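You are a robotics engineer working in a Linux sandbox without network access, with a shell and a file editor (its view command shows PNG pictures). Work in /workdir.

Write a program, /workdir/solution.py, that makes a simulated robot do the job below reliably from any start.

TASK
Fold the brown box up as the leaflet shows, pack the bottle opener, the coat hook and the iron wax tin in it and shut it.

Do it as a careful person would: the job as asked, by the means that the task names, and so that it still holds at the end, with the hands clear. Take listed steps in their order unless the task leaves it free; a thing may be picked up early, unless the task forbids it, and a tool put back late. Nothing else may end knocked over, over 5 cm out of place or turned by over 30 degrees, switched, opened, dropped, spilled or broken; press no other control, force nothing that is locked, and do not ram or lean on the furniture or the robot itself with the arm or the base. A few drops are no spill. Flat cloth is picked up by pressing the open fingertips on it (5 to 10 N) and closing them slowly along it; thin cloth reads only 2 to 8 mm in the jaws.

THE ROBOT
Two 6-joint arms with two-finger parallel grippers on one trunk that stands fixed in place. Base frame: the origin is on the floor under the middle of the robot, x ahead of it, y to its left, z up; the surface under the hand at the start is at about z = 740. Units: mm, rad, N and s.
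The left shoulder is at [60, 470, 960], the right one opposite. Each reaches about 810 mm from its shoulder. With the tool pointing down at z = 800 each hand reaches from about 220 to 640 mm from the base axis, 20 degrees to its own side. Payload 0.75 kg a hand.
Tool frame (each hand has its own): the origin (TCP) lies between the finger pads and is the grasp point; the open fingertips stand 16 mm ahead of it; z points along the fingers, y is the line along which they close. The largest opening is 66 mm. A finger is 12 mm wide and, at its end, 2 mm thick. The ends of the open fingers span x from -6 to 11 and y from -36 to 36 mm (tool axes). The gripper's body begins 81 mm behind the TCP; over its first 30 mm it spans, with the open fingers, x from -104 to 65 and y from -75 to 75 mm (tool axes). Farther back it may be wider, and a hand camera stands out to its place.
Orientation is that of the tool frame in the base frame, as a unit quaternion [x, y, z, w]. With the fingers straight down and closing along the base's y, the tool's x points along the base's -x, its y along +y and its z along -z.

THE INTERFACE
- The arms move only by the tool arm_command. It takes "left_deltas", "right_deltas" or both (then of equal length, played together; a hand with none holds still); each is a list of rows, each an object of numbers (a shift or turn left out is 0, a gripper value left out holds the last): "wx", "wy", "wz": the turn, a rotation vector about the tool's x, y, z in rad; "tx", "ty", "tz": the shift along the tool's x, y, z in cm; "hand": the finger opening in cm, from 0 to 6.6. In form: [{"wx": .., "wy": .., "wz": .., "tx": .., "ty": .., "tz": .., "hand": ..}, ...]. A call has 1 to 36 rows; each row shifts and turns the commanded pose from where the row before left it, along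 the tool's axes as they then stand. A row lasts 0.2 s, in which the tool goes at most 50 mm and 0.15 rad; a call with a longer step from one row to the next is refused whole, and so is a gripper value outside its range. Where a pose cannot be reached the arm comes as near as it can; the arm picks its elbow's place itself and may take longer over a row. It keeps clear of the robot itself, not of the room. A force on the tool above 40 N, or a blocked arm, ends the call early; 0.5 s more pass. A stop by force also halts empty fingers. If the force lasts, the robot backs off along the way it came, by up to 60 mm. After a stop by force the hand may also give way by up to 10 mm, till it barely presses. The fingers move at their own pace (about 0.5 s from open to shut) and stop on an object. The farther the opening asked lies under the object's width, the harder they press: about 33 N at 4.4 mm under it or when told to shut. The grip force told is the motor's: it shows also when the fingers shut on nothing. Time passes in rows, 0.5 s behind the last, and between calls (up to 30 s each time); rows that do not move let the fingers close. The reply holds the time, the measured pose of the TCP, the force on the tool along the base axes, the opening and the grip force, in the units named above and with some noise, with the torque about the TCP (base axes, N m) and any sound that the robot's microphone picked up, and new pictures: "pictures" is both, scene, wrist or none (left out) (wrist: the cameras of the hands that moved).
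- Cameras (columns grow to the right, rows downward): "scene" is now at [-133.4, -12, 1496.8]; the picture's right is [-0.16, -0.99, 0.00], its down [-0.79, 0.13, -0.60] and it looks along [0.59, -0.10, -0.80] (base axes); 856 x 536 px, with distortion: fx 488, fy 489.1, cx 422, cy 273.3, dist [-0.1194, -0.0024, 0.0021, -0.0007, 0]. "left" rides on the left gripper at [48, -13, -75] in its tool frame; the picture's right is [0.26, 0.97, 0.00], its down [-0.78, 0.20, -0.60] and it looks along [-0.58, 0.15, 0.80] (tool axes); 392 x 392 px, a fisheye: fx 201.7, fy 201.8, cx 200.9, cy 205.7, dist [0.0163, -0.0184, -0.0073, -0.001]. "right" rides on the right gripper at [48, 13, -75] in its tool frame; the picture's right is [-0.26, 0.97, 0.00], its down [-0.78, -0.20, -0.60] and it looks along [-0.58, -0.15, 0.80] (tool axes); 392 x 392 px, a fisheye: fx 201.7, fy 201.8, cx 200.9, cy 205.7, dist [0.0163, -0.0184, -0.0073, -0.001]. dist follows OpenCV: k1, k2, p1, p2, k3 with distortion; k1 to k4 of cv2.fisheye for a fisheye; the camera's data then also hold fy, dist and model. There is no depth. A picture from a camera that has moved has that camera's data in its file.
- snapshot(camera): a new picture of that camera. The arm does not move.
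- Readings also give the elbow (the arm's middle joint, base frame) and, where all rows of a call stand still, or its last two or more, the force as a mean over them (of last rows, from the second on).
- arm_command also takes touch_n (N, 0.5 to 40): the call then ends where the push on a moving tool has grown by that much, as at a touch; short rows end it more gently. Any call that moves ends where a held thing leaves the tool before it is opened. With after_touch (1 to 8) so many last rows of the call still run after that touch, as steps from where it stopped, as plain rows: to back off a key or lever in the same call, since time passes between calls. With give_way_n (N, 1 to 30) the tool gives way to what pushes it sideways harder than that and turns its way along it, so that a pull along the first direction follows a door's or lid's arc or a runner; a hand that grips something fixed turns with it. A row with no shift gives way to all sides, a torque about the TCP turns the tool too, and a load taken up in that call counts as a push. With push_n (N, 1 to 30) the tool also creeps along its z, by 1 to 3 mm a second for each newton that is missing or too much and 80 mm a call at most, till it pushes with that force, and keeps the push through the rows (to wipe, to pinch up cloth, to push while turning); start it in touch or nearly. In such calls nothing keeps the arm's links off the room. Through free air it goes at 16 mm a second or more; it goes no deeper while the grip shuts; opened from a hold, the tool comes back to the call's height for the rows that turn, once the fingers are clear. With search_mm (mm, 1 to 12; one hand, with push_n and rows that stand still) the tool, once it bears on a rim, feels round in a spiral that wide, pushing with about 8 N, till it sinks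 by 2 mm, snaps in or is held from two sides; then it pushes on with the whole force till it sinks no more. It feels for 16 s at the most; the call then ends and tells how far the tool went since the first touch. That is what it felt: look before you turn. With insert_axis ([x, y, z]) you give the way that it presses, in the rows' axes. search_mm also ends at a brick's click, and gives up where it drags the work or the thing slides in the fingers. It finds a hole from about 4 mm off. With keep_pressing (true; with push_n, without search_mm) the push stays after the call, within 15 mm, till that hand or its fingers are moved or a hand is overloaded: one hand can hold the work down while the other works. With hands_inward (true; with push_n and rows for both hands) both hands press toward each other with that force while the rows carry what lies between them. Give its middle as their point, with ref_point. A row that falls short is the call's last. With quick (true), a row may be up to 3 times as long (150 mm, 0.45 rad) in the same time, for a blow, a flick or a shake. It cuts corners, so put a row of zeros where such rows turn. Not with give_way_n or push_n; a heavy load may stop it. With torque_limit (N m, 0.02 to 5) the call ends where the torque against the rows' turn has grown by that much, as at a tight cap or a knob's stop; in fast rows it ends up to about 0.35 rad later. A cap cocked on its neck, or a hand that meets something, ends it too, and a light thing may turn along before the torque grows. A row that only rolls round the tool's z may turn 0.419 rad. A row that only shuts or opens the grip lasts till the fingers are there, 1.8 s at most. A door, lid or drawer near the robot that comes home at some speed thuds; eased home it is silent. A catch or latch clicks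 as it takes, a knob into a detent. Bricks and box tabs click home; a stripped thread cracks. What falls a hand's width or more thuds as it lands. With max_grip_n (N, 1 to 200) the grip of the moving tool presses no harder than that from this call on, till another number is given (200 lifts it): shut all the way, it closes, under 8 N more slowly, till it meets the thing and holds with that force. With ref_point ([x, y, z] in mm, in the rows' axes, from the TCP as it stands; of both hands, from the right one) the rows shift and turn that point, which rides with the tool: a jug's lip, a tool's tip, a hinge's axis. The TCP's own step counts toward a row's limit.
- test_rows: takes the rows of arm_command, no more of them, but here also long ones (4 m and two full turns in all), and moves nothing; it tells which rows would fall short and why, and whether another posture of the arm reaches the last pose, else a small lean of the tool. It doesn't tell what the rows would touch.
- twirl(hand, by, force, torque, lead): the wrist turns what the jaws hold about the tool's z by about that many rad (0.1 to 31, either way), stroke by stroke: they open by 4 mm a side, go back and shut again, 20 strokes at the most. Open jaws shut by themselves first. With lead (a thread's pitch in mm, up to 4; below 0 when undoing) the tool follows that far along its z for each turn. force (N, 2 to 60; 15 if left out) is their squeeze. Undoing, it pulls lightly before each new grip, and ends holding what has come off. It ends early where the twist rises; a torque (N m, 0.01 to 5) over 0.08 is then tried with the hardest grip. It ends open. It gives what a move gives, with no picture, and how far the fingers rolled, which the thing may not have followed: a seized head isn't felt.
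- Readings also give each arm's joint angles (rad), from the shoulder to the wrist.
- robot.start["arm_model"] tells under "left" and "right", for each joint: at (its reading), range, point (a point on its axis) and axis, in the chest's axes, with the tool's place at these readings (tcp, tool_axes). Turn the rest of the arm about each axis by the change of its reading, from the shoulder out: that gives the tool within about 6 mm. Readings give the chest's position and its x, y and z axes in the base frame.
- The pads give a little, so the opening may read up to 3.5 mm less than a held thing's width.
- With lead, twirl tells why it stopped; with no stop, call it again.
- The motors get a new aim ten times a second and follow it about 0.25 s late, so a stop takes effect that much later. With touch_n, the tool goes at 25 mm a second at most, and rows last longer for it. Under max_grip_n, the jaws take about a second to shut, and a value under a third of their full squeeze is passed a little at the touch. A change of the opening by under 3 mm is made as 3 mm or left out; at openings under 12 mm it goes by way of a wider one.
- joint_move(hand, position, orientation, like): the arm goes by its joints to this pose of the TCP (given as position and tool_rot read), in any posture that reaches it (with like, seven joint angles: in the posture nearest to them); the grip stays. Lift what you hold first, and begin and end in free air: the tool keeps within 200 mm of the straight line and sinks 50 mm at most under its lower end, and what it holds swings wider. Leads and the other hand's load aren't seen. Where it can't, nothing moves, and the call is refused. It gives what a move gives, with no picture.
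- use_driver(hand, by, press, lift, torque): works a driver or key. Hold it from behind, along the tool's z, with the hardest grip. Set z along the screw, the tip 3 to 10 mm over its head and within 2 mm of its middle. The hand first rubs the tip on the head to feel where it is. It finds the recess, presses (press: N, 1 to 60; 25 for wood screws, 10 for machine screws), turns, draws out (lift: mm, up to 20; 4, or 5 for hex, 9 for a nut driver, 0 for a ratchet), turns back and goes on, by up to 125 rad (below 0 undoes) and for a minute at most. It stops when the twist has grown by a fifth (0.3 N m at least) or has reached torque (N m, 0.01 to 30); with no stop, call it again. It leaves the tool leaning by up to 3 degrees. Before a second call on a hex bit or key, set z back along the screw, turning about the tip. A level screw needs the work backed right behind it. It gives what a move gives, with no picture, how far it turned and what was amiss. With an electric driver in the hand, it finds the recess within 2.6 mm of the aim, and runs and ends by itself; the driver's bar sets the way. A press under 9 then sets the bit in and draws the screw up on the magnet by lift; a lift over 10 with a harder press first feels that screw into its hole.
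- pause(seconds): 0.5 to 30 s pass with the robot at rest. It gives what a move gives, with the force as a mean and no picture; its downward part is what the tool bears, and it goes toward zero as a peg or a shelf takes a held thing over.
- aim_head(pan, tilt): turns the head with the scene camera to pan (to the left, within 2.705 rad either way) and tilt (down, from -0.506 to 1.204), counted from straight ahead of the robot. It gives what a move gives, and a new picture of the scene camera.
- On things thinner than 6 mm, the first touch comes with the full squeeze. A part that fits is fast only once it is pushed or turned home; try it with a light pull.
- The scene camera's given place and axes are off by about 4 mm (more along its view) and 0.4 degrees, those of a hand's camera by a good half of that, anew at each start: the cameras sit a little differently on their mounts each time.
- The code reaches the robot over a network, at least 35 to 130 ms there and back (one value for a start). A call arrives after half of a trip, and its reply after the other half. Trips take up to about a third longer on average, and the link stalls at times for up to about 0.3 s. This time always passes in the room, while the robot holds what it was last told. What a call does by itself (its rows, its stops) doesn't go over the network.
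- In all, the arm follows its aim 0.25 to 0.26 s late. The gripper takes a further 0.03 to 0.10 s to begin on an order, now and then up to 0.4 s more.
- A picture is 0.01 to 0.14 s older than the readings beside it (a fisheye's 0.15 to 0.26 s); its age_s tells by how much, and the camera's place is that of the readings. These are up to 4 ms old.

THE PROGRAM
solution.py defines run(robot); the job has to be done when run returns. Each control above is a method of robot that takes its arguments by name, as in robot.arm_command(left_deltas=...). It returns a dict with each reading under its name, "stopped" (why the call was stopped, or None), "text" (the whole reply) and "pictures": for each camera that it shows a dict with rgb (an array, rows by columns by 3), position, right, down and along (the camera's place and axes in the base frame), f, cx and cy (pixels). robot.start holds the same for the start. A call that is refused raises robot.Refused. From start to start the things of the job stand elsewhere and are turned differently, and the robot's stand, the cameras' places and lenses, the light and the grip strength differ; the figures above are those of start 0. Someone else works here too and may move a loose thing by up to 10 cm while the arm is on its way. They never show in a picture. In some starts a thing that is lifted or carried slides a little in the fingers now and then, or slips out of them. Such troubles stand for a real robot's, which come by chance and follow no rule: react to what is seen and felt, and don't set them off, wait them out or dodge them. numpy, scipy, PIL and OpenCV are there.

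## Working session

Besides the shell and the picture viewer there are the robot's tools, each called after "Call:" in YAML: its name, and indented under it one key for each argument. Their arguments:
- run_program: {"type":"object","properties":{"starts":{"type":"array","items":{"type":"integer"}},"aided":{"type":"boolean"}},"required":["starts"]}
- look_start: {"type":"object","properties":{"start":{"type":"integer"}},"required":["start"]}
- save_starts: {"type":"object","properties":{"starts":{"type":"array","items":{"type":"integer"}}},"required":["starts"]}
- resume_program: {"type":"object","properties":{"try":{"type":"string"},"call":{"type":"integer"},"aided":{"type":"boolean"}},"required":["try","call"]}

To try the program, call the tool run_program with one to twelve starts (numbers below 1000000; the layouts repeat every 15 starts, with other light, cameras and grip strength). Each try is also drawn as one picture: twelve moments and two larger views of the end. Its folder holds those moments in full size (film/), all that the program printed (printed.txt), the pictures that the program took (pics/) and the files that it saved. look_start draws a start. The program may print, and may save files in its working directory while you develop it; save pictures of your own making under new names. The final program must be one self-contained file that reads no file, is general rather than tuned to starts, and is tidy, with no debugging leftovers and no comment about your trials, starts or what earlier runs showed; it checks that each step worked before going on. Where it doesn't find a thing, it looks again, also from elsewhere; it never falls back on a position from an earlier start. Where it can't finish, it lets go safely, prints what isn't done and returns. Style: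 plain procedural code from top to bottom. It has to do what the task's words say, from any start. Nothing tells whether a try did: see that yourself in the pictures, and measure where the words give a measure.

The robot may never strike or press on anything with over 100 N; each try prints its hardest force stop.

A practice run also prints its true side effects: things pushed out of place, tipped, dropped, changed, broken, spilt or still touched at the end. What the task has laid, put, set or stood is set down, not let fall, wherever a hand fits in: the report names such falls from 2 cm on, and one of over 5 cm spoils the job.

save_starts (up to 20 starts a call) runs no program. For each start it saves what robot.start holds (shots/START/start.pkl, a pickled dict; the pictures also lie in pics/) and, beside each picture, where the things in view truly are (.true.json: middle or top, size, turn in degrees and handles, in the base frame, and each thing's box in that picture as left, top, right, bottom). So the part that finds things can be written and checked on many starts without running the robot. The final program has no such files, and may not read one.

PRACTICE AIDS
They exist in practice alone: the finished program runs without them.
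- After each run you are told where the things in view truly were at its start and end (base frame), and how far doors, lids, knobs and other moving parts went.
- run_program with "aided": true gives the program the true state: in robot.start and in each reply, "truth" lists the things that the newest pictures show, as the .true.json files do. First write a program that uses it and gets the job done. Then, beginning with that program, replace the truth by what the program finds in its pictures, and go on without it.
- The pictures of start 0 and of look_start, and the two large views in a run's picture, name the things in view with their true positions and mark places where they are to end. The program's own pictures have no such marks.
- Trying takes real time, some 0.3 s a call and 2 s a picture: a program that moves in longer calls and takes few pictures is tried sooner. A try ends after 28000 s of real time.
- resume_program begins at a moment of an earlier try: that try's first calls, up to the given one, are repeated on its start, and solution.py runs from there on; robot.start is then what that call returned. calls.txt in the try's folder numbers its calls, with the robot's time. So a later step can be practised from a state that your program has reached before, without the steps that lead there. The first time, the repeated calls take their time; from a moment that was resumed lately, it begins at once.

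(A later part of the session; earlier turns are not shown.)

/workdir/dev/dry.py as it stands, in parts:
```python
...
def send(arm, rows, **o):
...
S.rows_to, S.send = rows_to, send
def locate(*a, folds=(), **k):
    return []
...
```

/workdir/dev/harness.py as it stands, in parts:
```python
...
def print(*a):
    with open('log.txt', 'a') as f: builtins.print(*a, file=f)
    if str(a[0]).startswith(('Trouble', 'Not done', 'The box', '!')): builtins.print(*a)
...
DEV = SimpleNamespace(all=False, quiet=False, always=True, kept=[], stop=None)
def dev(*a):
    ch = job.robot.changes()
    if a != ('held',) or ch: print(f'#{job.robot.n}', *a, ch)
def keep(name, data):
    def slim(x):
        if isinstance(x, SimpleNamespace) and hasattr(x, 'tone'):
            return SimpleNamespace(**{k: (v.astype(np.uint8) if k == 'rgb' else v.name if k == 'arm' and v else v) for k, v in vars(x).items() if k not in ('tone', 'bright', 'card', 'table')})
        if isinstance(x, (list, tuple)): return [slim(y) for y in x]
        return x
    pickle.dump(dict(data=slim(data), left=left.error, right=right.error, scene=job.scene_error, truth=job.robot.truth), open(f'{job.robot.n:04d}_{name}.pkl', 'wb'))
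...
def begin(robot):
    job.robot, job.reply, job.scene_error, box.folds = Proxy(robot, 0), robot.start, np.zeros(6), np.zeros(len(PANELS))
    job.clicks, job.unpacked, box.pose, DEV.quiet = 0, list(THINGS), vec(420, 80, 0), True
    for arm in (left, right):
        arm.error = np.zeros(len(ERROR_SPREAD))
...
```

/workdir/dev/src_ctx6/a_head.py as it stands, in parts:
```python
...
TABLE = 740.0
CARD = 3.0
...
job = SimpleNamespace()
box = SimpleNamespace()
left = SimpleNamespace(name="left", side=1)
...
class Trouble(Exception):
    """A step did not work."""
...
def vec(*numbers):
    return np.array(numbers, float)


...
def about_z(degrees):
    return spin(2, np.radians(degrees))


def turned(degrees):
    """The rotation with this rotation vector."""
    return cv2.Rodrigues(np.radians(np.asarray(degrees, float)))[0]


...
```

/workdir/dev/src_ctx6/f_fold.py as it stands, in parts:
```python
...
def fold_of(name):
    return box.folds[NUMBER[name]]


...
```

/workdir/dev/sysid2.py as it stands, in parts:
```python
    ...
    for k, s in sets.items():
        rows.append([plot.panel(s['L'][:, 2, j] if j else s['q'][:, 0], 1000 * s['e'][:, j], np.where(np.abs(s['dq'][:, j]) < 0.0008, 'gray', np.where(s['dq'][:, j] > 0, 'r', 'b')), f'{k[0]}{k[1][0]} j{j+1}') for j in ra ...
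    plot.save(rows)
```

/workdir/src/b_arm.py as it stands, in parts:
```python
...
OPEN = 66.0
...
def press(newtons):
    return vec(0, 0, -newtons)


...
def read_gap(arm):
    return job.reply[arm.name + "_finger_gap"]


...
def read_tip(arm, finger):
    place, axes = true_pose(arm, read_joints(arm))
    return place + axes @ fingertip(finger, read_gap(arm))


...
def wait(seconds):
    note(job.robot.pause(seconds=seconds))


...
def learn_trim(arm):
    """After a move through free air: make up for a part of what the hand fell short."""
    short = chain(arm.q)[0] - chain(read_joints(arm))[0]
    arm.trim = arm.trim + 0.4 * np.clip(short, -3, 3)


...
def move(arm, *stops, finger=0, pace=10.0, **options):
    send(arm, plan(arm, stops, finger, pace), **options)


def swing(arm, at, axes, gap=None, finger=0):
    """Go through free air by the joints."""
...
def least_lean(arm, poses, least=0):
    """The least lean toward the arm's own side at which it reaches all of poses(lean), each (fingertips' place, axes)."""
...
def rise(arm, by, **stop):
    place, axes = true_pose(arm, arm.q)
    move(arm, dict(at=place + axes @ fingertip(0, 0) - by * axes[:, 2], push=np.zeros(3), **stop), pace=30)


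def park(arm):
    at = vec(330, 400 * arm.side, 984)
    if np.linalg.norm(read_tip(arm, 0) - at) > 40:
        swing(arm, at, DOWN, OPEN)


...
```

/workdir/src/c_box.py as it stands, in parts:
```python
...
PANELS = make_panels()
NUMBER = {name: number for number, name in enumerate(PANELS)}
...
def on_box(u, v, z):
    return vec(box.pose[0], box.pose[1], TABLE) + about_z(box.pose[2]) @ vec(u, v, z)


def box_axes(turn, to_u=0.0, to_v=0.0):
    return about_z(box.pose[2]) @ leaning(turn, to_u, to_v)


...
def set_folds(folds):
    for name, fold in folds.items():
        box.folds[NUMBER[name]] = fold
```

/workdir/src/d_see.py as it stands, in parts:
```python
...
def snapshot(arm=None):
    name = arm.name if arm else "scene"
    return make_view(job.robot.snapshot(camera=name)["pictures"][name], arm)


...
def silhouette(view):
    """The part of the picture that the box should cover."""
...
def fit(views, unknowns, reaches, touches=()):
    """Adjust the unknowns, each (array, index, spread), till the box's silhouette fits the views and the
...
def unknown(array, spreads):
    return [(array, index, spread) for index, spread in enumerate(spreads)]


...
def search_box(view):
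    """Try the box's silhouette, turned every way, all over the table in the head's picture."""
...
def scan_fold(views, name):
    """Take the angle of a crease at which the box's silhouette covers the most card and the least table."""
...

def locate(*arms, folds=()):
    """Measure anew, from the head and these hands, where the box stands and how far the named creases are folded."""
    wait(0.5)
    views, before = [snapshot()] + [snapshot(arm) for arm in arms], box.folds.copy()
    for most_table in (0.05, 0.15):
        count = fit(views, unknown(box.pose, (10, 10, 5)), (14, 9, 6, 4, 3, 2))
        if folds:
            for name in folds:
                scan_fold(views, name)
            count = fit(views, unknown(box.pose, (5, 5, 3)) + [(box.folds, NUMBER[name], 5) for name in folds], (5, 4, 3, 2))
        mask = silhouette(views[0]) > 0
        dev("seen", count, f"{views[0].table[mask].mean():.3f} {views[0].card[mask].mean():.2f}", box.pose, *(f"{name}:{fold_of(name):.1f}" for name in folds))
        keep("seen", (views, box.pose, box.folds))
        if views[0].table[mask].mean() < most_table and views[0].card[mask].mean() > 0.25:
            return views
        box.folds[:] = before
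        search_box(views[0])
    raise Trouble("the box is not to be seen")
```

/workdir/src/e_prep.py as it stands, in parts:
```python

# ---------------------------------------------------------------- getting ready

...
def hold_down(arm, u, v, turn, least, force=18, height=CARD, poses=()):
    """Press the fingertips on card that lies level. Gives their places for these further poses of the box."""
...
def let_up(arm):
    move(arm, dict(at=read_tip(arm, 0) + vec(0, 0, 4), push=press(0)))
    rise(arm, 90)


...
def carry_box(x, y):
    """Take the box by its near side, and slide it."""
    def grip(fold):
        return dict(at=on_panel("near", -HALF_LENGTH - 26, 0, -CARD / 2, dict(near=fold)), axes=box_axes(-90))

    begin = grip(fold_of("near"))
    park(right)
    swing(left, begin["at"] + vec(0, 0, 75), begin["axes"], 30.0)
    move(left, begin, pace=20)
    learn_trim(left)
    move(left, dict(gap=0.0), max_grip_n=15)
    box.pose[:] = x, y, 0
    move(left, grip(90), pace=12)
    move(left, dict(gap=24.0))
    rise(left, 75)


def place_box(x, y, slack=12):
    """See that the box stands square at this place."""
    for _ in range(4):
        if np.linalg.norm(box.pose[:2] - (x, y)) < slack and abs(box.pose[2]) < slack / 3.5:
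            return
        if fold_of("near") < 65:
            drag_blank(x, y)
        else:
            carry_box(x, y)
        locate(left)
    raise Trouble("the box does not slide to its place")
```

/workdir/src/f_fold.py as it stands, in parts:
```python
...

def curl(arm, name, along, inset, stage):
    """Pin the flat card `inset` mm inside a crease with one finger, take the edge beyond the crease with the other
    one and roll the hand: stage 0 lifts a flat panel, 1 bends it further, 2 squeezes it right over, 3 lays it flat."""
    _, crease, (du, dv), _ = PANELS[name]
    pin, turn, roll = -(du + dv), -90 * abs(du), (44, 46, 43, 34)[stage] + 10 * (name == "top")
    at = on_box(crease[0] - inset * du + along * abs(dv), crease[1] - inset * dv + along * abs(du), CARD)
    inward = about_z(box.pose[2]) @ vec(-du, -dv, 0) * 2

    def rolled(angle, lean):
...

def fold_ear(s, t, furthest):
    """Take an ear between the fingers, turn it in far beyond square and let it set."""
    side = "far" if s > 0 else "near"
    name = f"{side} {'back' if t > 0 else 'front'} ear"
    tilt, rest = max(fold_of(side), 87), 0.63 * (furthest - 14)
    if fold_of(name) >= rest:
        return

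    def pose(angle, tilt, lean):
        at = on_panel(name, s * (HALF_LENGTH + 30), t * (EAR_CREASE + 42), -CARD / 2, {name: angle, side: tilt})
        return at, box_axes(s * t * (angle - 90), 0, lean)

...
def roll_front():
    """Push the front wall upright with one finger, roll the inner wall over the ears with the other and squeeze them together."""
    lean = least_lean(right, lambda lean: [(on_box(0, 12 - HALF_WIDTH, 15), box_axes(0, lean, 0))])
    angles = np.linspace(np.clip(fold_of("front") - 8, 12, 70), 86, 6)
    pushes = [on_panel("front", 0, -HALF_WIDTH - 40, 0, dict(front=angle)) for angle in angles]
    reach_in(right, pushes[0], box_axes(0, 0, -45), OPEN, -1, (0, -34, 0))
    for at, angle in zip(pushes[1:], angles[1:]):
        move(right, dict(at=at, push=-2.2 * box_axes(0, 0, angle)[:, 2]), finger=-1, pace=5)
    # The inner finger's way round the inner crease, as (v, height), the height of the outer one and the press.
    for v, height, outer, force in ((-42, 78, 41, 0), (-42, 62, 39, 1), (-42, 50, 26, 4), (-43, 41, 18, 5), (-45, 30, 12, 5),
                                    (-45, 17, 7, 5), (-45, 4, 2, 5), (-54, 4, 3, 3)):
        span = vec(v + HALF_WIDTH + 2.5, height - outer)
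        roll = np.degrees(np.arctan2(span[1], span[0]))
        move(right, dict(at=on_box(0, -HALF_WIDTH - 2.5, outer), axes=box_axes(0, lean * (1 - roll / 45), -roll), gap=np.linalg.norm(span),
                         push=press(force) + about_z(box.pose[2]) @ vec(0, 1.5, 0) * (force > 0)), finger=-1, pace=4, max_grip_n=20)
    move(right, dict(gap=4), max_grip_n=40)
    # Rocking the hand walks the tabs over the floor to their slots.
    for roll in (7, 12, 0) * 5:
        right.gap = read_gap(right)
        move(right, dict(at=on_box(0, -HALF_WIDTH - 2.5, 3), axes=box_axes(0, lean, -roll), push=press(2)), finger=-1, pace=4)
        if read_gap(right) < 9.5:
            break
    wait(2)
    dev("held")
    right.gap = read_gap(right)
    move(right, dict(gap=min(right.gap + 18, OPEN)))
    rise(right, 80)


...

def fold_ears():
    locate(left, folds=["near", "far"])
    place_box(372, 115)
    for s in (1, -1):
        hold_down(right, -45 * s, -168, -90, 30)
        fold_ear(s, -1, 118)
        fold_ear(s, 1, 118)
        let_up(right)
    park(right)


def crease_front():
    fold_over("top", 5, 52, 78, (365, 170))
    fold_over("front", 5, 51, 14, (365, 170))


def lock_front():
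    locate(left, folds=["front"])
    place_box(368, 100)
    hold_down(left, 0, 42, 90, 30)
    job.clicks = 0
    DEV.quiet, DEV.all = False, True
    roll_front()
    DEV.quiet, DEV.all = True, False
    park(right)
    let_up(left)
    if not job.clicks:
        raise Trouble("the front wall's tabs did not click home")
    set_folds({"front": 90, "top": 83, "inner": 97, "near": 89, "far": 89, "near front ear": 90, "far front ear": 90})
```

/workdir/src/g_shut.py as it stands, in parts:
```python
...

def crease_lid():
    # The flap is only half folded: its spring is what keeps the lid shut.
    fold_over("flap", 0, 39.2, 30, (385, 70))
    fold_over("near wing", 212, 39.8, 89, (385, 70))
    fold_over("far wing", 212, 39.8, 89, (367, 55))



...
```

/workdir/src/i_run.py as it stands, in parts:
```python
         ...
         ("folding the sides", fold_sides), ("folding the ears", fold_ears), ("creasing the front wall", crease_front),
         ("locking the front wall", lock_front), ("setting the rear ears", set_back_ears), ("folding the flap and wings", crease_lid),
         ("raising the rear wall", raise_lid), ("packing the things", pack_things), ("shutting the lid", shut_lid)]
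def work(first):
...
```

```bash
cd /workdir; cat src/h_pack.py dev/harness.py dev/x.py dev/curls.py
```

```text
# ---------------------------------------------------------------- packing

def arc(a, b, radius, begin, end):
    return [(a + radius * np.cos(t), b + radius * np.sin(t)) for t in np.radians(np.linspace(begin, end, 13))]


# Seen from above, each thing is a few strokes (points, width). It is gripped at a point across a width, and has
# its place (u, v, turn) in the box.
THINGS = {
    "bottle opener": SimpleNamespace(strokes=[([(-51, 0), (14, 0)], 16), (arc(38.5, 0, 15.5, 0, 360), 9)],
                                     grip=(3, 0), width=13, place=(-46, 4, 90)),
    "coat hook": SimpleNamespace(strokes=[([(51, 21), *arc(-33, 2, 19, 90, 270), (-19, -17), (-19, -22)], 9)],
                                 grip=(-4, 21), width=5, place=(31, 4, -90)),
    "iron wax tin": SimpleNamespace(strokes=[([(0, 0), (0, 0)], 52)], grip=(0, 0), width=48, place=(3, -18, 90)),
}
BESIDE_BOX, PACKING_PLACE = (170, 780, -460, 120), (345, 40)


def thing_shape(name, turn, step, size, wider=0):
    shape = np.zeros((2 * size + 1, 2 * size + 1), np.uint8)
    for points, width in THINGS[name].strokes:
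        cells = np.array(points, float) @ about_z(turn)[:2, :2].T / step + size
        cv2.polylines(shape, [np.round(16 * cells[:, ::-1]).astype(np.int32, order="C")], False, 255,
                      int((width + wider) / step), cv2.LINE_AA, 4)
    return shape.astype(np.float32) / 255


def clear_of_fingers(view):
    """The part of a hand's picture that its open fingers and the lens's rim leave free."""
    clear = (view.bright > 5).astype(np.uint8)
    if view.arm:
        place, axes = true_pose(view.arm, view.q)
        for finger in (-1, 1):
            corners = [(2 + x * (7 + 0.33 * depth), finger * y, 18 - depth)
                       for depth in (0, 30, 60, 85) for x in (-1, 1) for y in (31 + 0.1 * depth, 38 + 0.45 * depth)]
            cv2.fillConvexPoly(clear, cv2.convexHull(project(view, place + np.array(corners) @ axes.T).astype(np.int32)), 0)
    return clear


def find_things(view, names, area, on_card=False):
    """Lay the things' shapes on what differs in colour from the table or the card: for each, how well it fits and its pose."""
    step, size = 1.5, 48
    clear = clear_of_fingers(view) & (on_card or silhouette(view) == 0)
    (tone, places), (bright, _), (clear, _) = (from_above(view, image, step, TABLE + 9, area) for image in (view.tone, view.bright, clear))
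    clear = clear > 0.9
    if on_card:
        tone *= (bright + 10) / np.maximum(bright + 6 - np.percentile(bright[clear], 1), 6)
        likeness = cv2.dilate((0.72 - tone / np.median(tone[clear])) / 0.25, np.ones((3, 3)))
    else:
        tone += 0.07 * np.clip(2 - 2 * bright / np.percentile(bright[clear], 70), 0, 1)
        likeness = (tone - np.percentile(tone[clear], 30) - 0.035) / 0.05
    likeness = np.where(clear, np.clip(likeness, 0, 1), 0.3).astype(np.float32)
    likeness = cv2.copyMakeBorder(likeness, size, size, size, size, cv2.BORDER_REPLICATE)
    found = {}
    for name in sorted(names, key=lambda name: -THINGS[name].width):
        def match(turn):
            shape = thing_shape(name, turn, step, size)
            margin = thing_shape(name, turn, step, size, 24) - thing_shape(name, turn, step, size, 8)
            score = cv2.matchTemplate(likeness, shape / shape.sum() - margin / margin.sum(), cv2.TM_CCORR)
            return score.max(), turn, np.unravel_index(score.argmax(), score.shape)

        turn = max(map(match, range(0, 360, 8)))[1]
        score, turn, (row, column) = max(map(match, np.arange(turn - 6, turn + 7, 1.5)))
        found[name] = score, vec(*places[row, column][:2], turn)
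        if score > 0.65:
            likeness[row:row + 2 * size + 1, column:column + 2 * size + 1] *= 1 - thing_shape(name, turn, step, size, 10)
    DEV.like = likeness
    return found


def off_box(place):
    """How far a place lies outside the box's walls."""
    return np.max(np.abs(about_z(box.pose[2])[:2, :2].T @ (place[:2] - box.pose[:2])) - (HALF_LENGTH, HALF_WIDTH))


def on_thing(name, pose, height=3):
    """The place at which a thing with this pose is gripped."""
    return vec(*pose[:2], TABLE + height + CARD * (off_box(pose) < 0)) + about_z(pose[2]) @ vec(*THINGS[name].grip, 0)


def pose_in_box(name):
    u, v, turn = THINGS[name].place
    return vec(*on_box(u, v, 0)[:2], box.pose[2] + turn)


def can_grip(at, axes):
    """Whether the right hand reaches this place and the air above it, with its body off the robot's stand."""
    body = at + np.array([(-115, 0, -111), (70, 0, -86), (0, 75, -92), (0, -75, -92)]) @ axes.T
    return (np.all((body[:, 0] > 185) | (body[:, 2] > 860)) and
            all(joints_for(right, at + vec(3, 3, height) - axes @ fingertip(0, 0), axes) is not None for height in (0, 80)))


def grip_turns(name, pose):
    """The turns of the hand at which it can take the thing, the least first."""
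    turns = range(0, 360, 45) if name == "iron wax tin" else (pose[2], pose[2] + 180)
    return sorted(turns, key=lambda turn: abs((turn + 225) % 360 - 180))


def any_grip(name, pose):
    """The hand's axes for taking a thing where it lies, leaning toward the shoulder as little as will do."""
    at = on_thing(name, pose)
    back = (shoulder(right) - at)[:2] / np.linalg.norm((shoulder(right) - at)[:2])
    for lean in range(0, 50, 3):
        for turn in grip_turns(name, pose):
            if can_grip(at, leaning(turn, *(lean * back))):
                return leaning(turn, *(lean * back))
    raise Trouble(f"the {name} lies out of reach")


def way_into_box(name, pose):
    """The hand's axes and place for taking the thing, and for setting it down in the box, or None."""
    goal = pose_in_box(name)
    for lean in range(0, 22, 3):
        for end in (box_axes(-90, 0, -lean), box_axes(90, 0, -lean)):
            for begin_turn in range(0, 360, 30) if name == "iron wax tin" else [pose[2]]:
                way = on_thing(name, pose), about_z(begin_turn - goal[2]) @ end, on_thing(name, goal), end
                if can_grip(*way[:2]) and can_grip(*way[2:]):
                    return way
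    return None


def way_nearer(name, pose, others):
    """The same for setting it down on a free spot of the table that is easy to reach."""
    axes = any_grip(name, pose)
    spots = [vec(x, y, pose[2]) for x in range(330, 460, 30) for y in range(-380, -170, 30)]
    spots = [spot for spot in spots if can_grip(on_thing(name, spot), axes)]
    if not spots:
        raise Trouble(f"there is no spot to which the {name} can be moved")
    spot = max(spots, key=lambda spot: min([170] + [np.linalg.norm(spot[:2] - other[:2]) for other in others]) - abs(spot[1] + 240) / 20)
    return on_thing(name, pose), axes, on_thing(name, spot), axes


def seek(name, names):
    """Find a thing on the table, from the head or else from the hand, and make sure of it from right above."""
    for lookout in (None, (330, -190, 180), (480, -230, 0), (330, -330, 150), (400, -120, -70)):
        if lookout:
            view = look_from(right, vec(*lookout[:2], TABLE + 200), leaning(lookout[2]))
        else:
            park(right)
            view = locate()[0]
        found = find_things(view, names, BESIDE_BOX)
        dev("found", *(f"{n[:4]} {s:.2f} {p}" for n, (s, p) in found.items()))
        score, pose = found[name]
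        for _ in range(3):
            if score < 0.55:
                break
            way, before = way_into_box(name, pose), pose
            view = look_from(right, on_thing(name, pose, 80), way[1] if way else any_grip(name, pose))
            score, pose = find_things(view, [name], around(pose, 150))[name]
            dev("close", f"{score:.2f}", pose)
            keep("close", view)
            if score > 0.62 and np.linalg.norm(pose[:2] - before[:2]) < 25:
                return pose, [other for key, (fits, other) in found.items() if key != name and fits > 0.55]
    raise Trouble(f"the {name} is not to be seen")


def carry_thing(arm, name, begin, begin_axes, end, end_axes):
    """Take a thing and set it down; gives whether it was still in the fingers then."""
    width = THINGS[name].width
    gap = min(width + 24, OPEN)

    def holds():
        return width - 5 < read_gap(arm) < width + 5 and read_gap(arm) > 1.2

    begin = begin + vec(0, 0, tip_drop(begin_axes) + gap / 2 * abs(begin_axes[2, 1]))
    end = end + vec(0, 0, tip_drop(end_axes) + gap / 2 * abs(end_axes[2, 1]))
    swing(arm, begin + vec(0, 0, 70), begin_axes, gap)
    move(arm, dict(at=begin + vec(0, 0, 26)), pace=20)
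    learn_trim(arm)
    move(arm, dict(at=begin), pace=7)
    if read_tip(arm, 0)[2] < begin[2] + 6:
        move(arm, dict(gap=0.0), pace=OPEN, max_grip_n=30)
        wait(1)
        dev("gripped", read_gap(arm))
    for at, axes in ((begin + vec(0, 0, 72), begin_axes), (end + vec(0, 0, 68), end_axes)):
        if holds():
            swing(arm, at, axes)
    if holds():
        move(arm, dict(at=end + vec(0, 0, 8)), pace=12)
        move(arm, dict(at=end, push=press(3)), pace=3)
        dev("set", read_gap(arm), read_tip(arm, 0) - end)
    done = holds()
    move(arm, dict(gap=min(read_gap(arm) + 14, OPEN)), pace=OPEN)
    wait(0.5)
    rise(arm, 75)
    return done


def pack(name):
    """Put one of the things that still lie on the table into the box, and see that it lies in its place there."""
    pose, regrips = None, 0
    for _ in range(8):
        if pose is None:
            pose, others = seek(name, job.unpacked)
        crowded = 0 < off_box(on_thing(name, pose)) < 48
        place_box(*(PACKING_PLACE + vec(0, 70) * crowded), 18)
        park(left)
        way = None if crowded else way_into_box(name, pose)
        set_down, pose = carry_thing(right, name, *(way or way_nearer(name, pose, others))), None
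        if way:
            view = look_from(right, way[2] + vec(0, 0, 80), way[3])
            score, found = find_things(view, [name] + [other for other in THINGS if other not in job.unpacked], around(box.pose, 85), True)[name]
            dev("inside", f"{score:.2f}", found, pose_in_box(name))
            keep("packed", view)
            miss = (found - pose_in_box(name) + 180) % 360 - 180
            astray = score > 0.66 and (np.linalg.norm(miss[:2]) > 12 or abs(miss[2]) > 15 and name != "iron wax tin")
            if (set_down and not astray) or (score > 0.66 and regrips > 1):
                return
            if score > 0.66:
                pose, regrips = found, regrips + 1
    raise Trouble(f"the {name} is not packed")


def pack_things():
    while job.unpacked:
        locate()
        pack(job.unpacked[0])
        job.unpacked.pop(0)
    park(right)


# ---------------------------------------------------------------- DEV
import pickle, copy, traceback
np.set_printoptions(precision=1, suppress=True, linewidth=220)
import builtins
def print(*a):
    with open('log.txt', 'a') as f: builtins.print(*a, file=f)
    if str(a[0]).startswith(('Trouble', 'Not done', 'The box', '!')): builtins.print(*a)
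LAYOUTS = [(433,10),(424,103),(448,73),(419,82),(441,74),(367,11),(399,69),(323,109),(441,164),(410,57),(406,96),(424,92),(431,54),(413,79),(431,166)]
def layout(robot):
    T = robot.start['truth']; T = T['things'] if isinstance(T, dict) else T
    c = [t for t in T if t['name'] == 'brown box'][0]['centre']
    return int(np.argmin(np.linalg.norm(np.array(LAYOUTS) - c[:2], axis=1)))
SHORT = {'left side': 'near', 'right side': 'far', 'left front ear': 'nfe', 'left back ear': 'nbe', 'right front ear': 'ffe', 'right back ear': 'fbe',
         'front wall': 'front', 'wall top': 'top', 'inner wall': 'inner', 'back wall': 'back', 'lid': 'lid', 'left lid wing': 'nw', 'right lid wing': 'fw', 'lid flap': 'flap'}
class Proxy:
    def __init__(s, robot, n): s.r = robot; s.n = n; s.start = robot.start; s.Refused = robot.Refused; s.truth = {}; s.shown = {}; s.loud = True
    def __getattr__(s, name):
        def call(**kw):
            r = getattr(s.r, name)(**kw); s.n += 1
            T = r.get('truth', []); T = T['things'] if isinstance(T, dict) else T
            for t in T: s.truth[t['name']] = t
            if name == 'joint_move' and DEV.all: print(f' {s.n} joint_move', r['left_contact_force'], r['left_position'], r['right_position'], [l for l in r['text'].split('\n') if not l.startswith(('left_', 'right_', 'time', 'chest', 'head', 'left joints', 'right joints', 'stops so far'))])
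            if name == 'arm_command' and r['stopped']: print(f' {s.n} stop', r['left_contact_force'], r['left_position'], r['right_position'])
            if name == 'arm_command' and DEV.always and not DEV.quiet:
                arm = left if 'left_deltas' in kw else right; old = job.reply; job.reply = r
                a, b = true_pose(arm, arm.q), true_pose(arm, read_joints(arm)); job.reply = old
                tip = lambda P: P[0] + P[1] @ fingertip(0, 0)
                B = about_z(box.pose[2]).T if hasattr(box, 'pose') else np.eye(3); o = on_box(0, 0, 0) if hasattr(box, 'pose') else 0
                extra = [l for l in r['text'].split('\n') if not l.startswith(('left_', 'right_', 'time', 'chest', 'head', 'left joints', 'right joints', 'stops so far'))]
                f = lambda x: ' '.join('%.0f' % y for y in x); g = lambda x: ' '.join('%.1f' % y for y in x)
                ch = s.changes()
                if ch or extra or DEV.all: print(f" {s.n}{arm.name[0]} [{f(B @ (tip(a) - o))}] e[{f(B @ (tip(b) - tip(a)))}] F{r[arm.name + '_contact_force'][2]:.0f} g{r[arm.name + '_finger_gap']:.1f}/{r[arm.name + '_gripper_force']:.0f}", ch, *extra)
            return r
        return call
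    def changes(s, every=False):
        out = []
        for n, t in sorted(s.truth.items()):
            if n == 'brown box': k, v, x = 'box', np.array([*t['centre'], t['yaw'], t['tilt']]), f"{t['centre'][0]:.0f},{t['centre'][1]:.0f},{t['centre'][2] - 741:.0f}/{t['yaw']:.0f}/{t['tilt']}"
            elif n[10:] in SHORT: k, v, x = SHORT[n[10:]], np.array([t['now']]), '%.1f' % t['now']
            else: continue
            if np.abs(v - s.shown.get(k, 0)).max() > 0.7 or every and np.abs(v).max() > 0.7: out.append(f'{k}={x}'); s.shown[k] = v
        return ' '.join(out)
DEV = SimpleNamespace(all=False, quiet=False, always=True, kept=[], stop=None)
def dev(*a):
    ch = job.robot.changes()
    if a != ('held',) or ch: print(f'#{job.robot.n}', *a, ch)
def keep(name, data):
    def slim(x):
        if isinstance(x, SimpleNamespace) and hasattr(x, 'tone'):
            return SimpleNamespace(**{k: (v.astype(np.uint8) if k == 'rgb' else v.name if k == 'arm' and v else v) for k, v in vars(x).items() if k not in ('tone', 'bright', 'card', 'table')})
        if isinstance(x, (list, tuple)): return [slim(y) for y in x]
        return x
    pickle.dump(dict(data=slim(data), left=left.error, right=right.error, scene=job.scene_error, truth=job.robot.truth), open(f'{job.robot.n:04d}_{name}.pkl', 'wb'))
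def mark(name):
    pickle.dump((job.robot.n, vars(left), vars(right), vars(box), {k: v for k, v in vars(job).items() if k not in ('robot',)}, job.robot.truth), open(f'mark_{name}.pkl', 'wb'))
    print(f'MARK {name} call={job.robot.n} t={job.reply["time"]:.0f}', job.robot.changes(name in ('7', '10', '12')))
def resume(robot, path):
    n, l, r, b, j, t = pickle.load(open(path, 'rb'))
    vars(left).update(l); vars(right).update(r); vars(box).update(b); vars(job).update(j); job.robot = Proxy(robot, n); job.robot.truth = t; job.robot.changes()
    vars(job).setdefault('clicks', 0); vars(job).setdefault('unpacked', list(THINGS)); DEV.quiet = True
    for arm in (left, right):
        if not hasattr(arm, 'trim'): arm.trim, arm.aim = np.zeros(3), arm.q
def begin(robot):
    job.robot, job.reply, job.scene_error, box.folds = Proxy(robot, 0), robot.start, np.zeros(6), np.zeros(len(PANELS))
    job.clicks, job.unpacked, box.pose, DEV.quiet = 0, list(THINGS), vec(420, 80, 0), True
    for arm in (left, right):
        arm.error = np.zeros(len(ERROR_SPREAD))
def snap(*names):
    for n in names: job.robot.snapshot(camera=n)
def T(n):
    long = {v: k for k, v in SHORT.items()}
    return job.robot.truth['brown box ' + long[n]]['now']
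def true_box():
    if hasattr(DEV, 'dry'): return
    t = job.robot.truth['brown box']; box.pose = vec(t['centre'][0] + 2.2, t['centre'][1] - 1.7, t['yaw'] + 0.4)
def true_fold(*names):
    if hasattr(DEV, 'dry'): return
    for n in names: box.folds[NUMBER[{'nw': 'near wing', 'fw': 'far wing'}.get(n, n)]] = T(n)
def curl2(arm, name, along, length, inset, stage, grip, roll, force):
    _, crease, (du, dv), _ = PANELS[name]
    pin, turn = -(du + dv), -90 * abs(du)
    at = on_box(crease[0] - inset * du + along * abs(dv), crease[1] - inset * dv + along * abs(du), CARD)
    inward = about_z(box.pose[2]) @ vec(-du, -dv, 0) * grip / 3
    def rolled(angle, lean):
        return turned(about_z(box.pose[2]) @ vec(dv, -du, 0) * angle) @ box_axes(turn, -abs(lean * dv), lean * abs(du))
    lean = least_lean(arm, lambda lean: [(at - rolled(angle, lean) @ vec(0, 33 * pin, 0), rolled(angle, lean)) for angle in (-7.5, roll)])
    at[2] += 5.5 * np.sin(np.radians(abs(lean)))
    print('CURL', name, f'inset {inset:.0f} stage {stage} grip {grip} mode {force} lean {lean}')
    swing(arm, at + vec(0, 0, 85), rolled(5, lean), OPEN, pin)
    move(arm, dict(at=at + vec(0, 0, 8) - 4 * inward / np.linalg.norm(inward), axes=rolled(-2.5, lean)), finger=pin, pace=20)
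    learn_trim(arm)
    move(arm, dict(at=at + vec(0, 0, 4)), finger=pin, pace=4)
    DEV.quiet, DEV.all = False, True
    move(arm, dict(at=at), dict(push=press(force) + inward), finger=pin, pace=4)
    angle = -2.5
    for _ in range(3 * (stage == 0)):
        drop = read_tip(arm, pin)[2] - read_tip(arm, -pin)[2]
        print('   tips', read_tip(arm, pin)[2] - TABLE, read_tip(arm, -pin)[2] - TABLE, round(angle, 1))
        if 2.5 < drop < 2.9: break
        angle += 0.8 * (drop - 2.7)
        move(arm, dict(at=at, axes=rolled(angle, lean)), finger=pin)
    if stage == 0 and inset + length + 2 < 62:
        move(arm, dict(at=at, gap=inset + length + 2), finger=pin, pace=4, max_grip_n=grip)
    send(arm, [dict(hand=(inset + 18) / 10), {}, {}], max_grip_n=grip)
    for angle in ((10, 20, 30, roll), (roll / 2, roll), (roll / 2, roll), ())[stage]:
        arm.gap = read_gap(arm)
        move(arm, dict(at=at, axes=rolled(angle, lean), push=press(force - (force - 15) * angle / 50) + inward), finger=pin, pace=(2.5, 2.5, 3)[stage])
        if stage == 0 and read_gap(arm) < inset + 26:
            break
    while stage == 2 and read_gap(arm) > 10.5:
        before = arm.gap = read_gap(arm)
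        gap = max(before - 9, 7.5)
        move(arm, dict(at=at, axes=rolled(min(roll, 40 + gap / 2.5), lean), gap=gap), finger=pin, max_grip_n=10 if gap < 25 else grip)
        if read_gap(arm) > before - 2:
            break
    wait((1, 4, 8, 1.5)[stage])
    dev("held")
    DEV.quiet, DEV.all = True, False
    arm.gap = read_gap(arm)
    move(arm, dict(at=at, push=press(7)), dict(gap=OPEN), dict(axes=rolled(roll / 2, lean), at=at + vec(0, 0, 8), push=press(0)), finger=pin, pace=7)
    rise(arm, 90)

def run(robot):
    k = layout(robot)
    begin(robot); DEV.stop = 'folding the sides'
    work(0)
    grip, top, force = {0: (6, 5, 26), 4: (8, 5, 26), 3: (11, 5, 28), 9: (6, 6, 26), 8: (8, 4, 22), 12: (11, 6, 22)}[k]
    def tryit(f, *a):
        try: f(*a)
        except Trouble as t: print('Trouble', t); withdraw()
    for name, along, length, place in (('far wing', 212, 39.8, (375, 72)), ('near wing', 212, 39.8, (400, 80)), ('flap', 0, 39.2, (400, 80)), ('near', 10, 48.5, (420, 190)), ('far', 10, 48.5, (365, 200))):
        locate(left); tryit(place_box, *place, 14)
        tryit(curl2, left, name, along, length, 13, 0, grip, 44, force); locate(left, folds=[name])
    locate(left); tryit(place_box, 365, 170, 14)
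    for _ in range(7):
        locate(left, folds=['top']); fold = fold_of('top')
        if fold > 72: break
        stage = int(fold > 5) + int(fold > 30)
        inset = min(62 - 52 * np.cos(np.radians(max(fold - 6, 0))), 22)
        tryit(curl2, left, 'top', 5, 52, inset, stage, top if stage == 0 else 4, (44, 52, 50)[stage], force if stage == 0 else 20)
import sys,re
for d in sys.argv[2:]:
    print('==',d)
    cur=None
    for l in open(d+'/log.txt'):
        l=l.rstrip()
        if l.startswith('CURL'):
            if cur: print(cur)
            cur=l[5:].replace('inset ','i').replace('stage ','s').replace('grip ','g').replace('mode ','').replace('lean ','l')+':' if re.search(sys.argv[1],l) else None
        elif cur and l.startswith('   tips'):
            w=l.split(); cur+=' (%.1f %.1f%s)'%(float(w[1]),float(w[2]),' @'+w[3] if len(w)>3 else '')
        elif cur and re.match(r' \d+l ',l):
            m=re.match(r' \d+l \[.*?\] e\[(.*?)\] F(\S+) g(\S+) ?(.*)',l)
            rest=re.sub(r'box=\S+','',m[4]); rest=' '.join(re.findall(r'(?:inner|top|near|far|nw|fw|flap)=\S+',rest))
            if rest or float(m[3].split('/')[0])<63: cur+=' |%s %s'%(m[3],rest)
    if cur: print(cur)
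```

```bash
cd /workdir; ls runs | tail -30; for k in 0 1 3; do echo == $k; ls runs/061_start$k | grep -v pkl | head; done; grep -n "MARK 5" -A28 runs/061_start3/printed.txt | cut -c1-200
```

```text
052_start0
053_start0
054_start0
055_start0
056_start0
057_start0
058_start0
059_start0
060_start1
060_start10
060_start5
060_start7
061_start0
061_start1
061_start12
061_start3
061_start5
061_start8
062_start0
062_start1
062_start12
062_start3
062_start5
062_start8
063_start0
063_start12
063_start3
063_start4
063_start8
063_start9
== 0
calls.txt
film
film.png
pics
printed.txt
solution.py
== 1
calls.txt
film
film.png
pics
printed.txt
solution.py
== 3
calls.txt
film
film.png
pics
printed.txt
solution.py
39:MARK 5 call=284 t=495 nbe=68.9 near=85.2
40-#287 seen 332 0.012 0.86 [376.8 119.6   0.9] top:-0.3 
41-#302 seen 366 0.012 0.92 [367.5 169.4   0.4] box=364,166,1/0/0
42-#310 level -2.0 0.46711132027212443 box=364,166,0/0/0
43-#317 held box=369,175,1/-3/0 inner=-1.1 top=7.2
44-#322 seen 380 0.011 0.91 [370.8 180.   -2.4] top:5.5 box=367,178,1/-3/0
45-#331 held box=372,189,1/-5/0 inner=40.2 top=21.4
46-#336 seen 333 0.013 0.90 [373.6 193.1  -4.8] top:22.6 box=370,189,1/-5/0 inner=18.1 top=8.1
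47-#345 held box=374,202,1/-8/0 inner=73.1 top=12.4
48-#350 seen 349 0.012 0.90 [375.8 205.9  -7.1] top:45.4 box=373,203,1/-8/0 inner=39.8 top=7.8
49-#365 seen 311 0.013 0.93 [364.  167.2  -0.2] box=361,164,1/-1/0 front=-1.1 inner=11.9 top=6.5
50-#375 held box=365,188,1/-3/0 front=-0.3 inner=69.0 top=8.1
51-#380 seen 318 0.011 0.91 [367.1 194.3  -2.8] top:38.7 box=364,191,1/-3/0 inner=36.1 top=6.4
52-#392 held box=362,194,1/-2/0 inner=136.5 nfe=76.3 ffe=76.3 top=12.1
53-#397 seen 378 0.011 0.91 [365.2 194.5  -1.8] top:92.4 box=362,196,1/-2/0 inner=80.6 nfe=67.7 ffe=69.4 top=10.6
54-#400 seen 384 0.011 0.90 [365.1 194.5  -1.8] front:-0.1 
55-#415 seen 367 0.013 0.92 [363.1 167.1  -1.5] box=360,169,1/-2/0
56-#423 level -2.0 0.4704709820134667 box=360,169,0/-2/0
57-#430 held box=363,178,0/-5/0 front=43.0 inner=88.4 nfe=72.9 near=76.6 ffe=73.4 far=77.1 top=16.7
58-#435 seen 301 0.008 0.91 [367.8 177.8  -3.2] front:14.0 box=362,177,1/-4/0 front=19.7 inner=80.9 nfe=67.7 ffe=69.4 top=10.5
59-#444 held box=365,186,0/-6/0 front=63.4 nfe=79.8 near=72.8 ffe=79.8 far=72.8 top=12.9
60-#449 seen 213 0.025 0.90 [373.1 193.2  -4.5] front:14.2 box=364,187,1/-6/0 front=33.3 nfe=67.7 ffe=69.3 top=10.6
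61-MARK 6 call=449 t=806 
62-#452 seen 208 0.025 0.90 [373.  193.1  -4.5] front:14.1 
63-#467 seen 238 0.014 0.91 [359.3 101.4  -4.4] box=351,97,1/-6/0
64-#482 seen 249 0.014 0.90 [354.   99.5  -3.9] box=346,95,1/-6/0
65-#497 seen 255 0.014 0.91 [361.1 100.6  -4. ] box=352,96,1/-6/0
66-#512 seen 247 0.014 0.91 [354.1 100.6  -3.7] box=346,96,1/-5/0 nbe=68.2
67-Trouble in locking the front wall: the box does not slide to its place
```

```bash
cd /workdir; cp -r src src_ctx8; python3 - <<'E'
import re
p='src/f_fold.py'; s=open(p).read()
a=s.index('def curl('); b=s.index('def fold_ear(')
s=s[:a]+'''def curl(name, along, length, stage):
    """Pin the level card inside a crease with one left finger, take the edge beyond the crease with the other one and
    roll the hand. Stage 0 lifts the panel, 1 squeezes it right over, 2 lays it flat. Gives whether the edge was held."""
    _, crease, (du, dv), _ = PANELS[name]
    pin, turn, fold = -(du + dv), -90 * abs(du), fold_of(name)
    # A hard squeeze would fold the inner wall's own crease instead of the one beside it.
    roll, squeeze = ((52, 4.5), (50, 4))[stage] if name == "top" else ((46, 9 if fold < 12 else 6), (43, 6), (34, 15))[stage]
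    inset = length + 6 if stage == 2 else min(61 - length * np.cos(np.radians(max(fold - 6, 0))), 22 if fold > 5 else 12)
    at = on_box(crease[0] - inset * du + along * abs(dv), crease[1] - inset * dv + along * abs(du), CARD)
    inward = about_z(box.pose[2]) @ vec(-du, -dv, 0)

    def rolled(angle, lean):
        return turned(about_z(box.pose[2]) @ vec(dv, -du, 0) * angle) @ box_axes(turn, -abs(lean * dv), lean * abs(du))

    def roll_to(angle, pace, **options):
        left.gap = read_gap(left)
        move(left, dict(at=at, axes=rolled(angle, lean), push=press(19 - angle / 12) + 2 * inward), finger=pin, pace=pace, **options)

    lean = least_lean(left, lambda lean: [(at - rolled(angle, lean) @ vec(0, 33 * pin, 0), rolled(angle, lean)) for angle in (-6, roll)])
    at[2] += 5.5 * np.sin(np.radians(abs(lean)))
    print('CURL', name, f'inset {inset:.0f} stage {stage} fold {fold:.0f} lean {lean}')
    swing(left, at + vec(0, 0, 85) - 5 * inward, rolled(5, lean), OPEN, pin)
    move(left, dict(at=at + vec(0, 0, 8) - 5 * inward, axes=rolled(-2.5, lean)), finger=pin, pace=20)
    learn_trim(left)
    move(left, dict(at=at + vec(0, 0, 4)), finger=pin, pace=4)
    DEV.quiet, DEV.all = False, True
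    move(left, dict(at=at), dict(push=press(19)), finger=pin, pace=4)
    angle, slack = -2.5, inset + 18
    if fold < 12:
        # The edge is only as high as the card is thick: the outer finger has to glide to it on the table.
        for _ in range(3):
            drop = read_tip(left, pin)[2] - read_tip(left, -pin)[2]
            print('   tips', read_tip(left, pin)[2] - TABLE, read_tip(left, -pin)[2] - TABLE, round(angle, 1))
            if abs(drop - 2.9) < 0.2:
                break
            angle += 0.8 * (drop - 2.9)
            move(left, dict(at=at, axes=rolled(angle, lean)), finger=pin)
        slack = inset + length - 12
        send(left, [dict(hand=slack / 10)] + [{}] * 4, max_grip_n=11)
        roll_to(angle + 3, 1)
        roll_to(6, 2)
    elif stage < 2:
        send(left, [dict(hand=slack / 10)] + [{}] * 6, max_grip_n=squeeze)
    else:
        move(left, dict(push=press(19) + 2 * inward), *(dict(at=at, axes=rolled(angle, lean), gap=gap) for angle, gap in
                                                        ((14, 60), (29, 52), (34, 41), (31, 29), (17, 21))), finger=pin, pace=4, max_grip_n=squeeze)
    for angle in (roll / 3, roll / 1.5, roll) if stage < 2 else ():
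        if read_gap(left) > slack + 2:
            roll_to(angle, 2.5 + stage, max_grip_n=squeeze)
    held = stage == 2 or read_gap(left) > slack + 2
    while stage == 1 and read_gap(left) > 10.5:
        before = left.gap = read_gap(left)
        gap = max(before - 9, 7.5)
        move(left, dict(at=at, axes=rolled(min(roll, 40 + gap / 2.5), lean), gap=gap), finger=pin,
             max_grip_n=squeeze if name == "top" and gap > 25 else 10)
        if read_gap(left) > before - 2:
            break
    wait((4 if held else 0.5, 8, 1.5)[stage])
    dev("held")
    DEV.quiet, DEV.all = True, False
    left.gap = read_gap(left)
    move(left, dict(at=at, push=press(7)), dict(gap=OPEN), dict(axes=rolled(roll / 2, lean), at=at + vec(0, 0, 8), push=press(0)),
         finger=pin, pace=7, max_grip_n=15)
    rise(left, 90)
    return held


def fold_over(name, along, length, goal, place):
    """With the box at this place, curl a panel in strokes till it stays folded by `goal` degrees."""
    for stroke in range(14):
        if fold_of(name) < goal:
            locate(left, folds=[name])
        fold = fold_of(name)
        if fold >= goal:
            return
        place_box(*place, 28 if stroke else 14)
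        curl(name, along + 4 * ((stroke + 1) % 3 - 1), length, int(fold > 25 and goal > 50) + int(fold > 62 and goal > 85))
    raise Trouble(f"the {name} panel does not stay folded")


'''+s[b:]
a=s.index('def fold_ears('); b=s.index('def crease_lid(')
s=s[:a]+'''def fold_ears():
    """The front and rear wall can only rise past ears that stay square by themselves."""
    locate(left)
    place_box(372, 115)
    for s in (1, -1):
        hold_down(right, -45 * s, -168, -90, 30)
        fold_ear(s, -1, 142)
        fold_ear(s, 1, 162)
        let_up(right)
    park(right)


def crease_front():
    fold_over("top", 5, 52, 72, (365, 170))
    for _ in range(6):
        place_box(365, 170, 28)
        if curl("front", 5, 51, 0):
            set_folds(dict(front=26))
            return
        locate(left)
    raise Trouble("the front wall does not lift")


def lock_front():
    locate(left)
    place_box(368, 100)
    hold_down(left, 0, 42, 90, 30)
    job.clicks = 0
    DEV.quiet, DEV.all = False, True
    roll_front()
    DEV.quiet, DEV.all = True, False
    park(right)
    let_up(left)
    if not job.clicks:
        set_folds(dict(front=48, top=78, inner=55))
        raise Trouble("the front wall's tabs did not click home")
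    set_folds({"front": 90, "top": 83, "inner": 97, "near": 89, "far": 89, "near front ear": 90, "far front ear": 90})


'''+s[b:]
s=s.replace('fold_over("flap", 0, 39.2, 30, (385, 70))','fold_over("flap", 0, 39.2, 34, (385, 70))')
s=s.replace('np.clip(fold_of("front") - 8, 12, 70)','fold_of("front") - 10')
open(p,'w').write(s)

p='src/i_run.py'; s=open(p).read()
s=s.replace(' ("setting the rear ears", set_back_ears),','').replace('range(4)','range(6)')
open(p,'w').write(s)

p='src/e_prep.py'; s=open(p).read()
s=s.replace('''begin["axes"], 30.0)
    move(left, begin, pace=20)
    learn_trim(left)
    move(left, dict(gap=0.0), max_grip_n=15)
    box.pose''','''begin["axes"], 44.0)
    move(left, begin, pace=20)
    learn_trim(left)
    move(left, dict(gap=0.0), max_grip_n=15)
    box.pose''')
open(p,'w').write(s)

p='src/d_see.py'; s=open(p).read()
a=s.index('def locate('); b=s.index('# ---------------------------------------------------------------- getting ready') if '---- getting ready' in s else len(s)
s=s[:a]+'''def locate(*arms, folds=()):
    """Measure anew, from the head and these hands, where the box stands and how far the named creases are folded."""
    wait(0.5)
    views, before, fits = [snapshot()] + [snapshot(arm) for arm in arms], box.folds.copy(), []
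    for again in (False, True):
        if again:
            box.folds[:] = before
            search_box(views[0])
        count = fit(views, unknown(box.pose, (10, 10, 5)), (14, 9, 6, 4, 3, 2))
        if folds:
            for name in folds:
                scan_fold(views, name)
            count = fit(views, unknown(box.pose, (5, 5, 3)) + [(box.folds, NUMBER[name], 5) for name in folds], (5, 4, 3, 2))
        mask = silhouette(views[0]) > 0
        table, card = views[0].table[mask].mean(), views[0].card[mask].mean()
        dev("seen", count, f"{table:.3f} {card:.2f}", box.pose, *(f"{name}:{fold_of(name):.1f}" for name in folds))
        keep("seen", (views, box.pose, box.folds))
        if table < 0.15 and card > 0.25:
            fits.append((count, tuple(box.pose), tuple(box.folds)))
            if table < 0.02 and count > 150:
                break
    if not fits:
        box.folds[:] = before
        raise Trouble("the box is not to be seen")
    _, box.pose[:], box.folds[:] = max(fits)
    return views
'''+s[b:]
open(p,'w').write(s)
E
sed -i "s/name in ('7', '10', '12')/name in ('5', '7', '9', '11')/" dev/harness.py
cp dev/x.py dev/x_curl2.py
cat > dev/x.py <<'E'
def run(robot):
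    begin(robot); work(0)
E
cat dev/dry.py | head -120
```

```text
"""Dry run of solution.py: kinematics and clearances only.  python3 dev/dry.py [-v]"""
import sys, runpy, pickle, numpy as np
from scipy.spatial import cKDTree
from scipy.spatial.transform import Rotation
import types
S = types.ModuleType('S'); exec(compile(open('/workdir/solution.py').read(), 'solution.py', 'exec'), S.__dict__)
def brick(x, y, z, step=8):
    g = [np.linspace(a, b, max(2, int((b - a) / step) + 1)) for a, b in (x, y, z)]
    P = np.stack(np.meshgrid(*g, indexing='ij'), -1).reshape(-1, 3)
    return P[np.any((P == P.min(0)) | (P == P.max(0)), 1)]
def hand_points(arm, gap):
    parts = {}
    for f in (-1, 1):
        pts = []
        for z in np.linspace(16, -76, 24):
            d = 16 - z; w = min(5.5 + d * 0.33, 28); c = 2.5 * max(0, 1 - d / 68)
            for x in np.linspace(c - w, c + w, 2 + int(w / 3)):
                for y in np.linspace(0.114 * d, min(2 + 0.424 * d, 34), 2 + int(d / 20)):
                    pts.append((x, f * (gap / 2 + y), z))
        parts['finger%+d' % f] = np.array(pts)
    parts['rail'] = brick((-22, 22), (-75, 75), (-103, -76))
    parts['d405'] = np.vstack([brick((-115, -55), (-23, 23), (-140, -95)), brick((-60, -20), (-20, 20), (-125, -100))])
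    parts['eye'] = brick((48, 70), (-13 * arm.side - 11, -13 * arm.side + 11), (-92, -70))
    parts['wrist'] = brick((-28, 28), (-28, 28), (-215, -103), 14)
    return parts
def world(arm, q, gap):
    p, R = S.true_pose(arm, q)
    out = {k: p + v @ R.T for k, v in hand_points(arm, gap).items()}
    _, _, J, _ = S.chain(q); J = J + S.shoulder(arm)
    ring = brick((-25, 25), (-25, 25), (-25, 25), 25)
    out['forearm'] = np.vstack([J[2] + t * (J[3] - J[2]) + ring for t in np.linspace(0, 1, 8)])
    return out
def panel_clear(P, skip=()):
    import cv2
    axes, org = S.panel_frames(S.box.folds); best = {}
    for i, (name, (*_, outline)) in enumerate(S.PANELS.items()):
        L = (P - org[i]) @ axes[i]; o = np.array(outline)
        d = np.linalg.norm(np.maximum(0, np.maximum(np.r_[o.min(0), 0] - L, L - np.r_[o.max(0), 3])), axis=1)
        best[name] = d.min()
    return best
class Refused(Exception): pass
class Fake:
    Refused = Refused; start = {}
    def __init__(s): s.pose = {}; s.gap = {}; s.q = {}; s.n = 0
    def reply(s):
        r = dict(time=0, stopped=None, text='click', pictures={})
        for arm in (S.left, S.right):
            if not hasattr(arm, 'q'): arm.q, arm.gap = S.unchain(S.vec(330, 400 * arm.side, 1000) - S.shoulder(arm), S.DOWN), 66.0
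            p, R = S.told_pose(arm, arm.q)
            r.update({arm.name + '_position': p, arm.name + '_tool_rot': Rotation.from_matrix(R).as_quat(), arm.name + '_finger_gap': max(arm.gap, 2.2),
                      arm.name + '_contact_force': np.zeros(3), arm.name + '_ft_torque': np.zeros(3), arm.name + '_gripper_force': 10.0})
        return r
    def __getattr__(s, name): return lambda **k: s.reply()
FAKE = Fake(); LOG = []
old_rows_to, old_send = S.rows_to, S.send
def rows_to(arm, q, *a):
    LOG.append((arm, q)); return old_rows_to(arm, q, *a)
def send(arm, rows, **o):
    worst = {}
    def note(k, d):
        worst[k] = min(worst.get(k, 1e9), d)
    for a, q in LOG[::-2]:
        other = S.right if a is S.left else S.left
        W, O = world(a, q, a.gap), world(other, other.q, other.gap)
        tree = cKDTree(np.vstack(list(O.values()))); names = np.concatenate([[k] * len(v) for k, v in O.items()])
        for k, P in W.items():
            d, i = tree.query(P); j = d.argmin()
            if d[j] < 30: note(f'{k}~other.{names[i[j]]}', d[j])
            d = np.linalg.norm(np.maximum(0, P[:, [0, 2]] - [168, 833]), axis=1).min()
            if d < 25 and k != 'forearm': note(f'{k}~stand', d)
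            if not k.startswith('finger'):
                if P[:, 2].min() - 740 < 20: note(f'{k}~table', P[:, 2].min() - 740)
                for n, d in panel_clear(P).items():
                    if d < 10: note(f'{k}~{n}', d)
    LOG.clear(); S.job.reply = FAKE.reply(); FAKE.n += 1
    if worst:
        import traceback
        fr = [f for f in traceback.extract_stack() if f.filename == 'solution.py' and f.name not in ('move', 'swing', 'rise')][-1]
        msg = f'{arm.name} {fr.name}:{fr.lineno} ' + ' '.join(f'{k}={v:.0f}' for k, v in sorted(worst.items(), key=lambda x: x[1])[:4])
        if msg != getattr(send, 'last', ''): print(msg)
        send.last = msg
    return True
S.rows_to, S.send = rows_to, send
def locate(*a, folds=(), **k):
    return []
S.locate = locate
old_curl = S.curl
def curl(arm, name, *a):
    old_curl(arm, name, *a); f = S.fold_of(name); S.set_folds({name: 8 if f < 4 else 32 if f < 20 else 82 if f < 60 else 99})
S.curl = curl
S.Proxy.changes = lambda *a: ''
S.dev = S.keep = S.mark = S.snap = lambda *a, **k: None
S.DEV.dry = True
def start(pose):
    S.begin(FAKE); S.job.robot = FAKE; S.box.pose[:] = pose
    for arm in (S.left, S.right):
        vars(arm).pop('q', None); S.home(arm)
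LAYOUTS = [(433,10,-1),(424,103,31),(448,73,-21),(419,82,-3),(441,74,15),(367,11,-18),(399,69,5),(323,109,2),(441,164,0),(410,57,7),(406,96,34),(424,92,-15),(431,54,4),(413,79,10),(431,166,5)]
if __name__ == '__main__':
    import traceback
    def guarded(f, *a):
        try: f(*a)
        except S.Trouble as e: print('TROUBLE', e, [f'{f.name}:{f.lineno}' for f in traceback.extract_tb(e.__traceback__)][1:-1])
    if 'drag' in sys.argv:
        for pose in LAYOUTS: print(pose); start(pose); guarded(S.place_box, 392, 190)
    start((392, 190, 0))
    for what, step in S.STEPS[3:]:
        if 'packing' not in what: print('--', what); guarded(step)Traceback (most recent call last):
  File "<stdin>", line 85, in <module>
ValueError: substring not found
```

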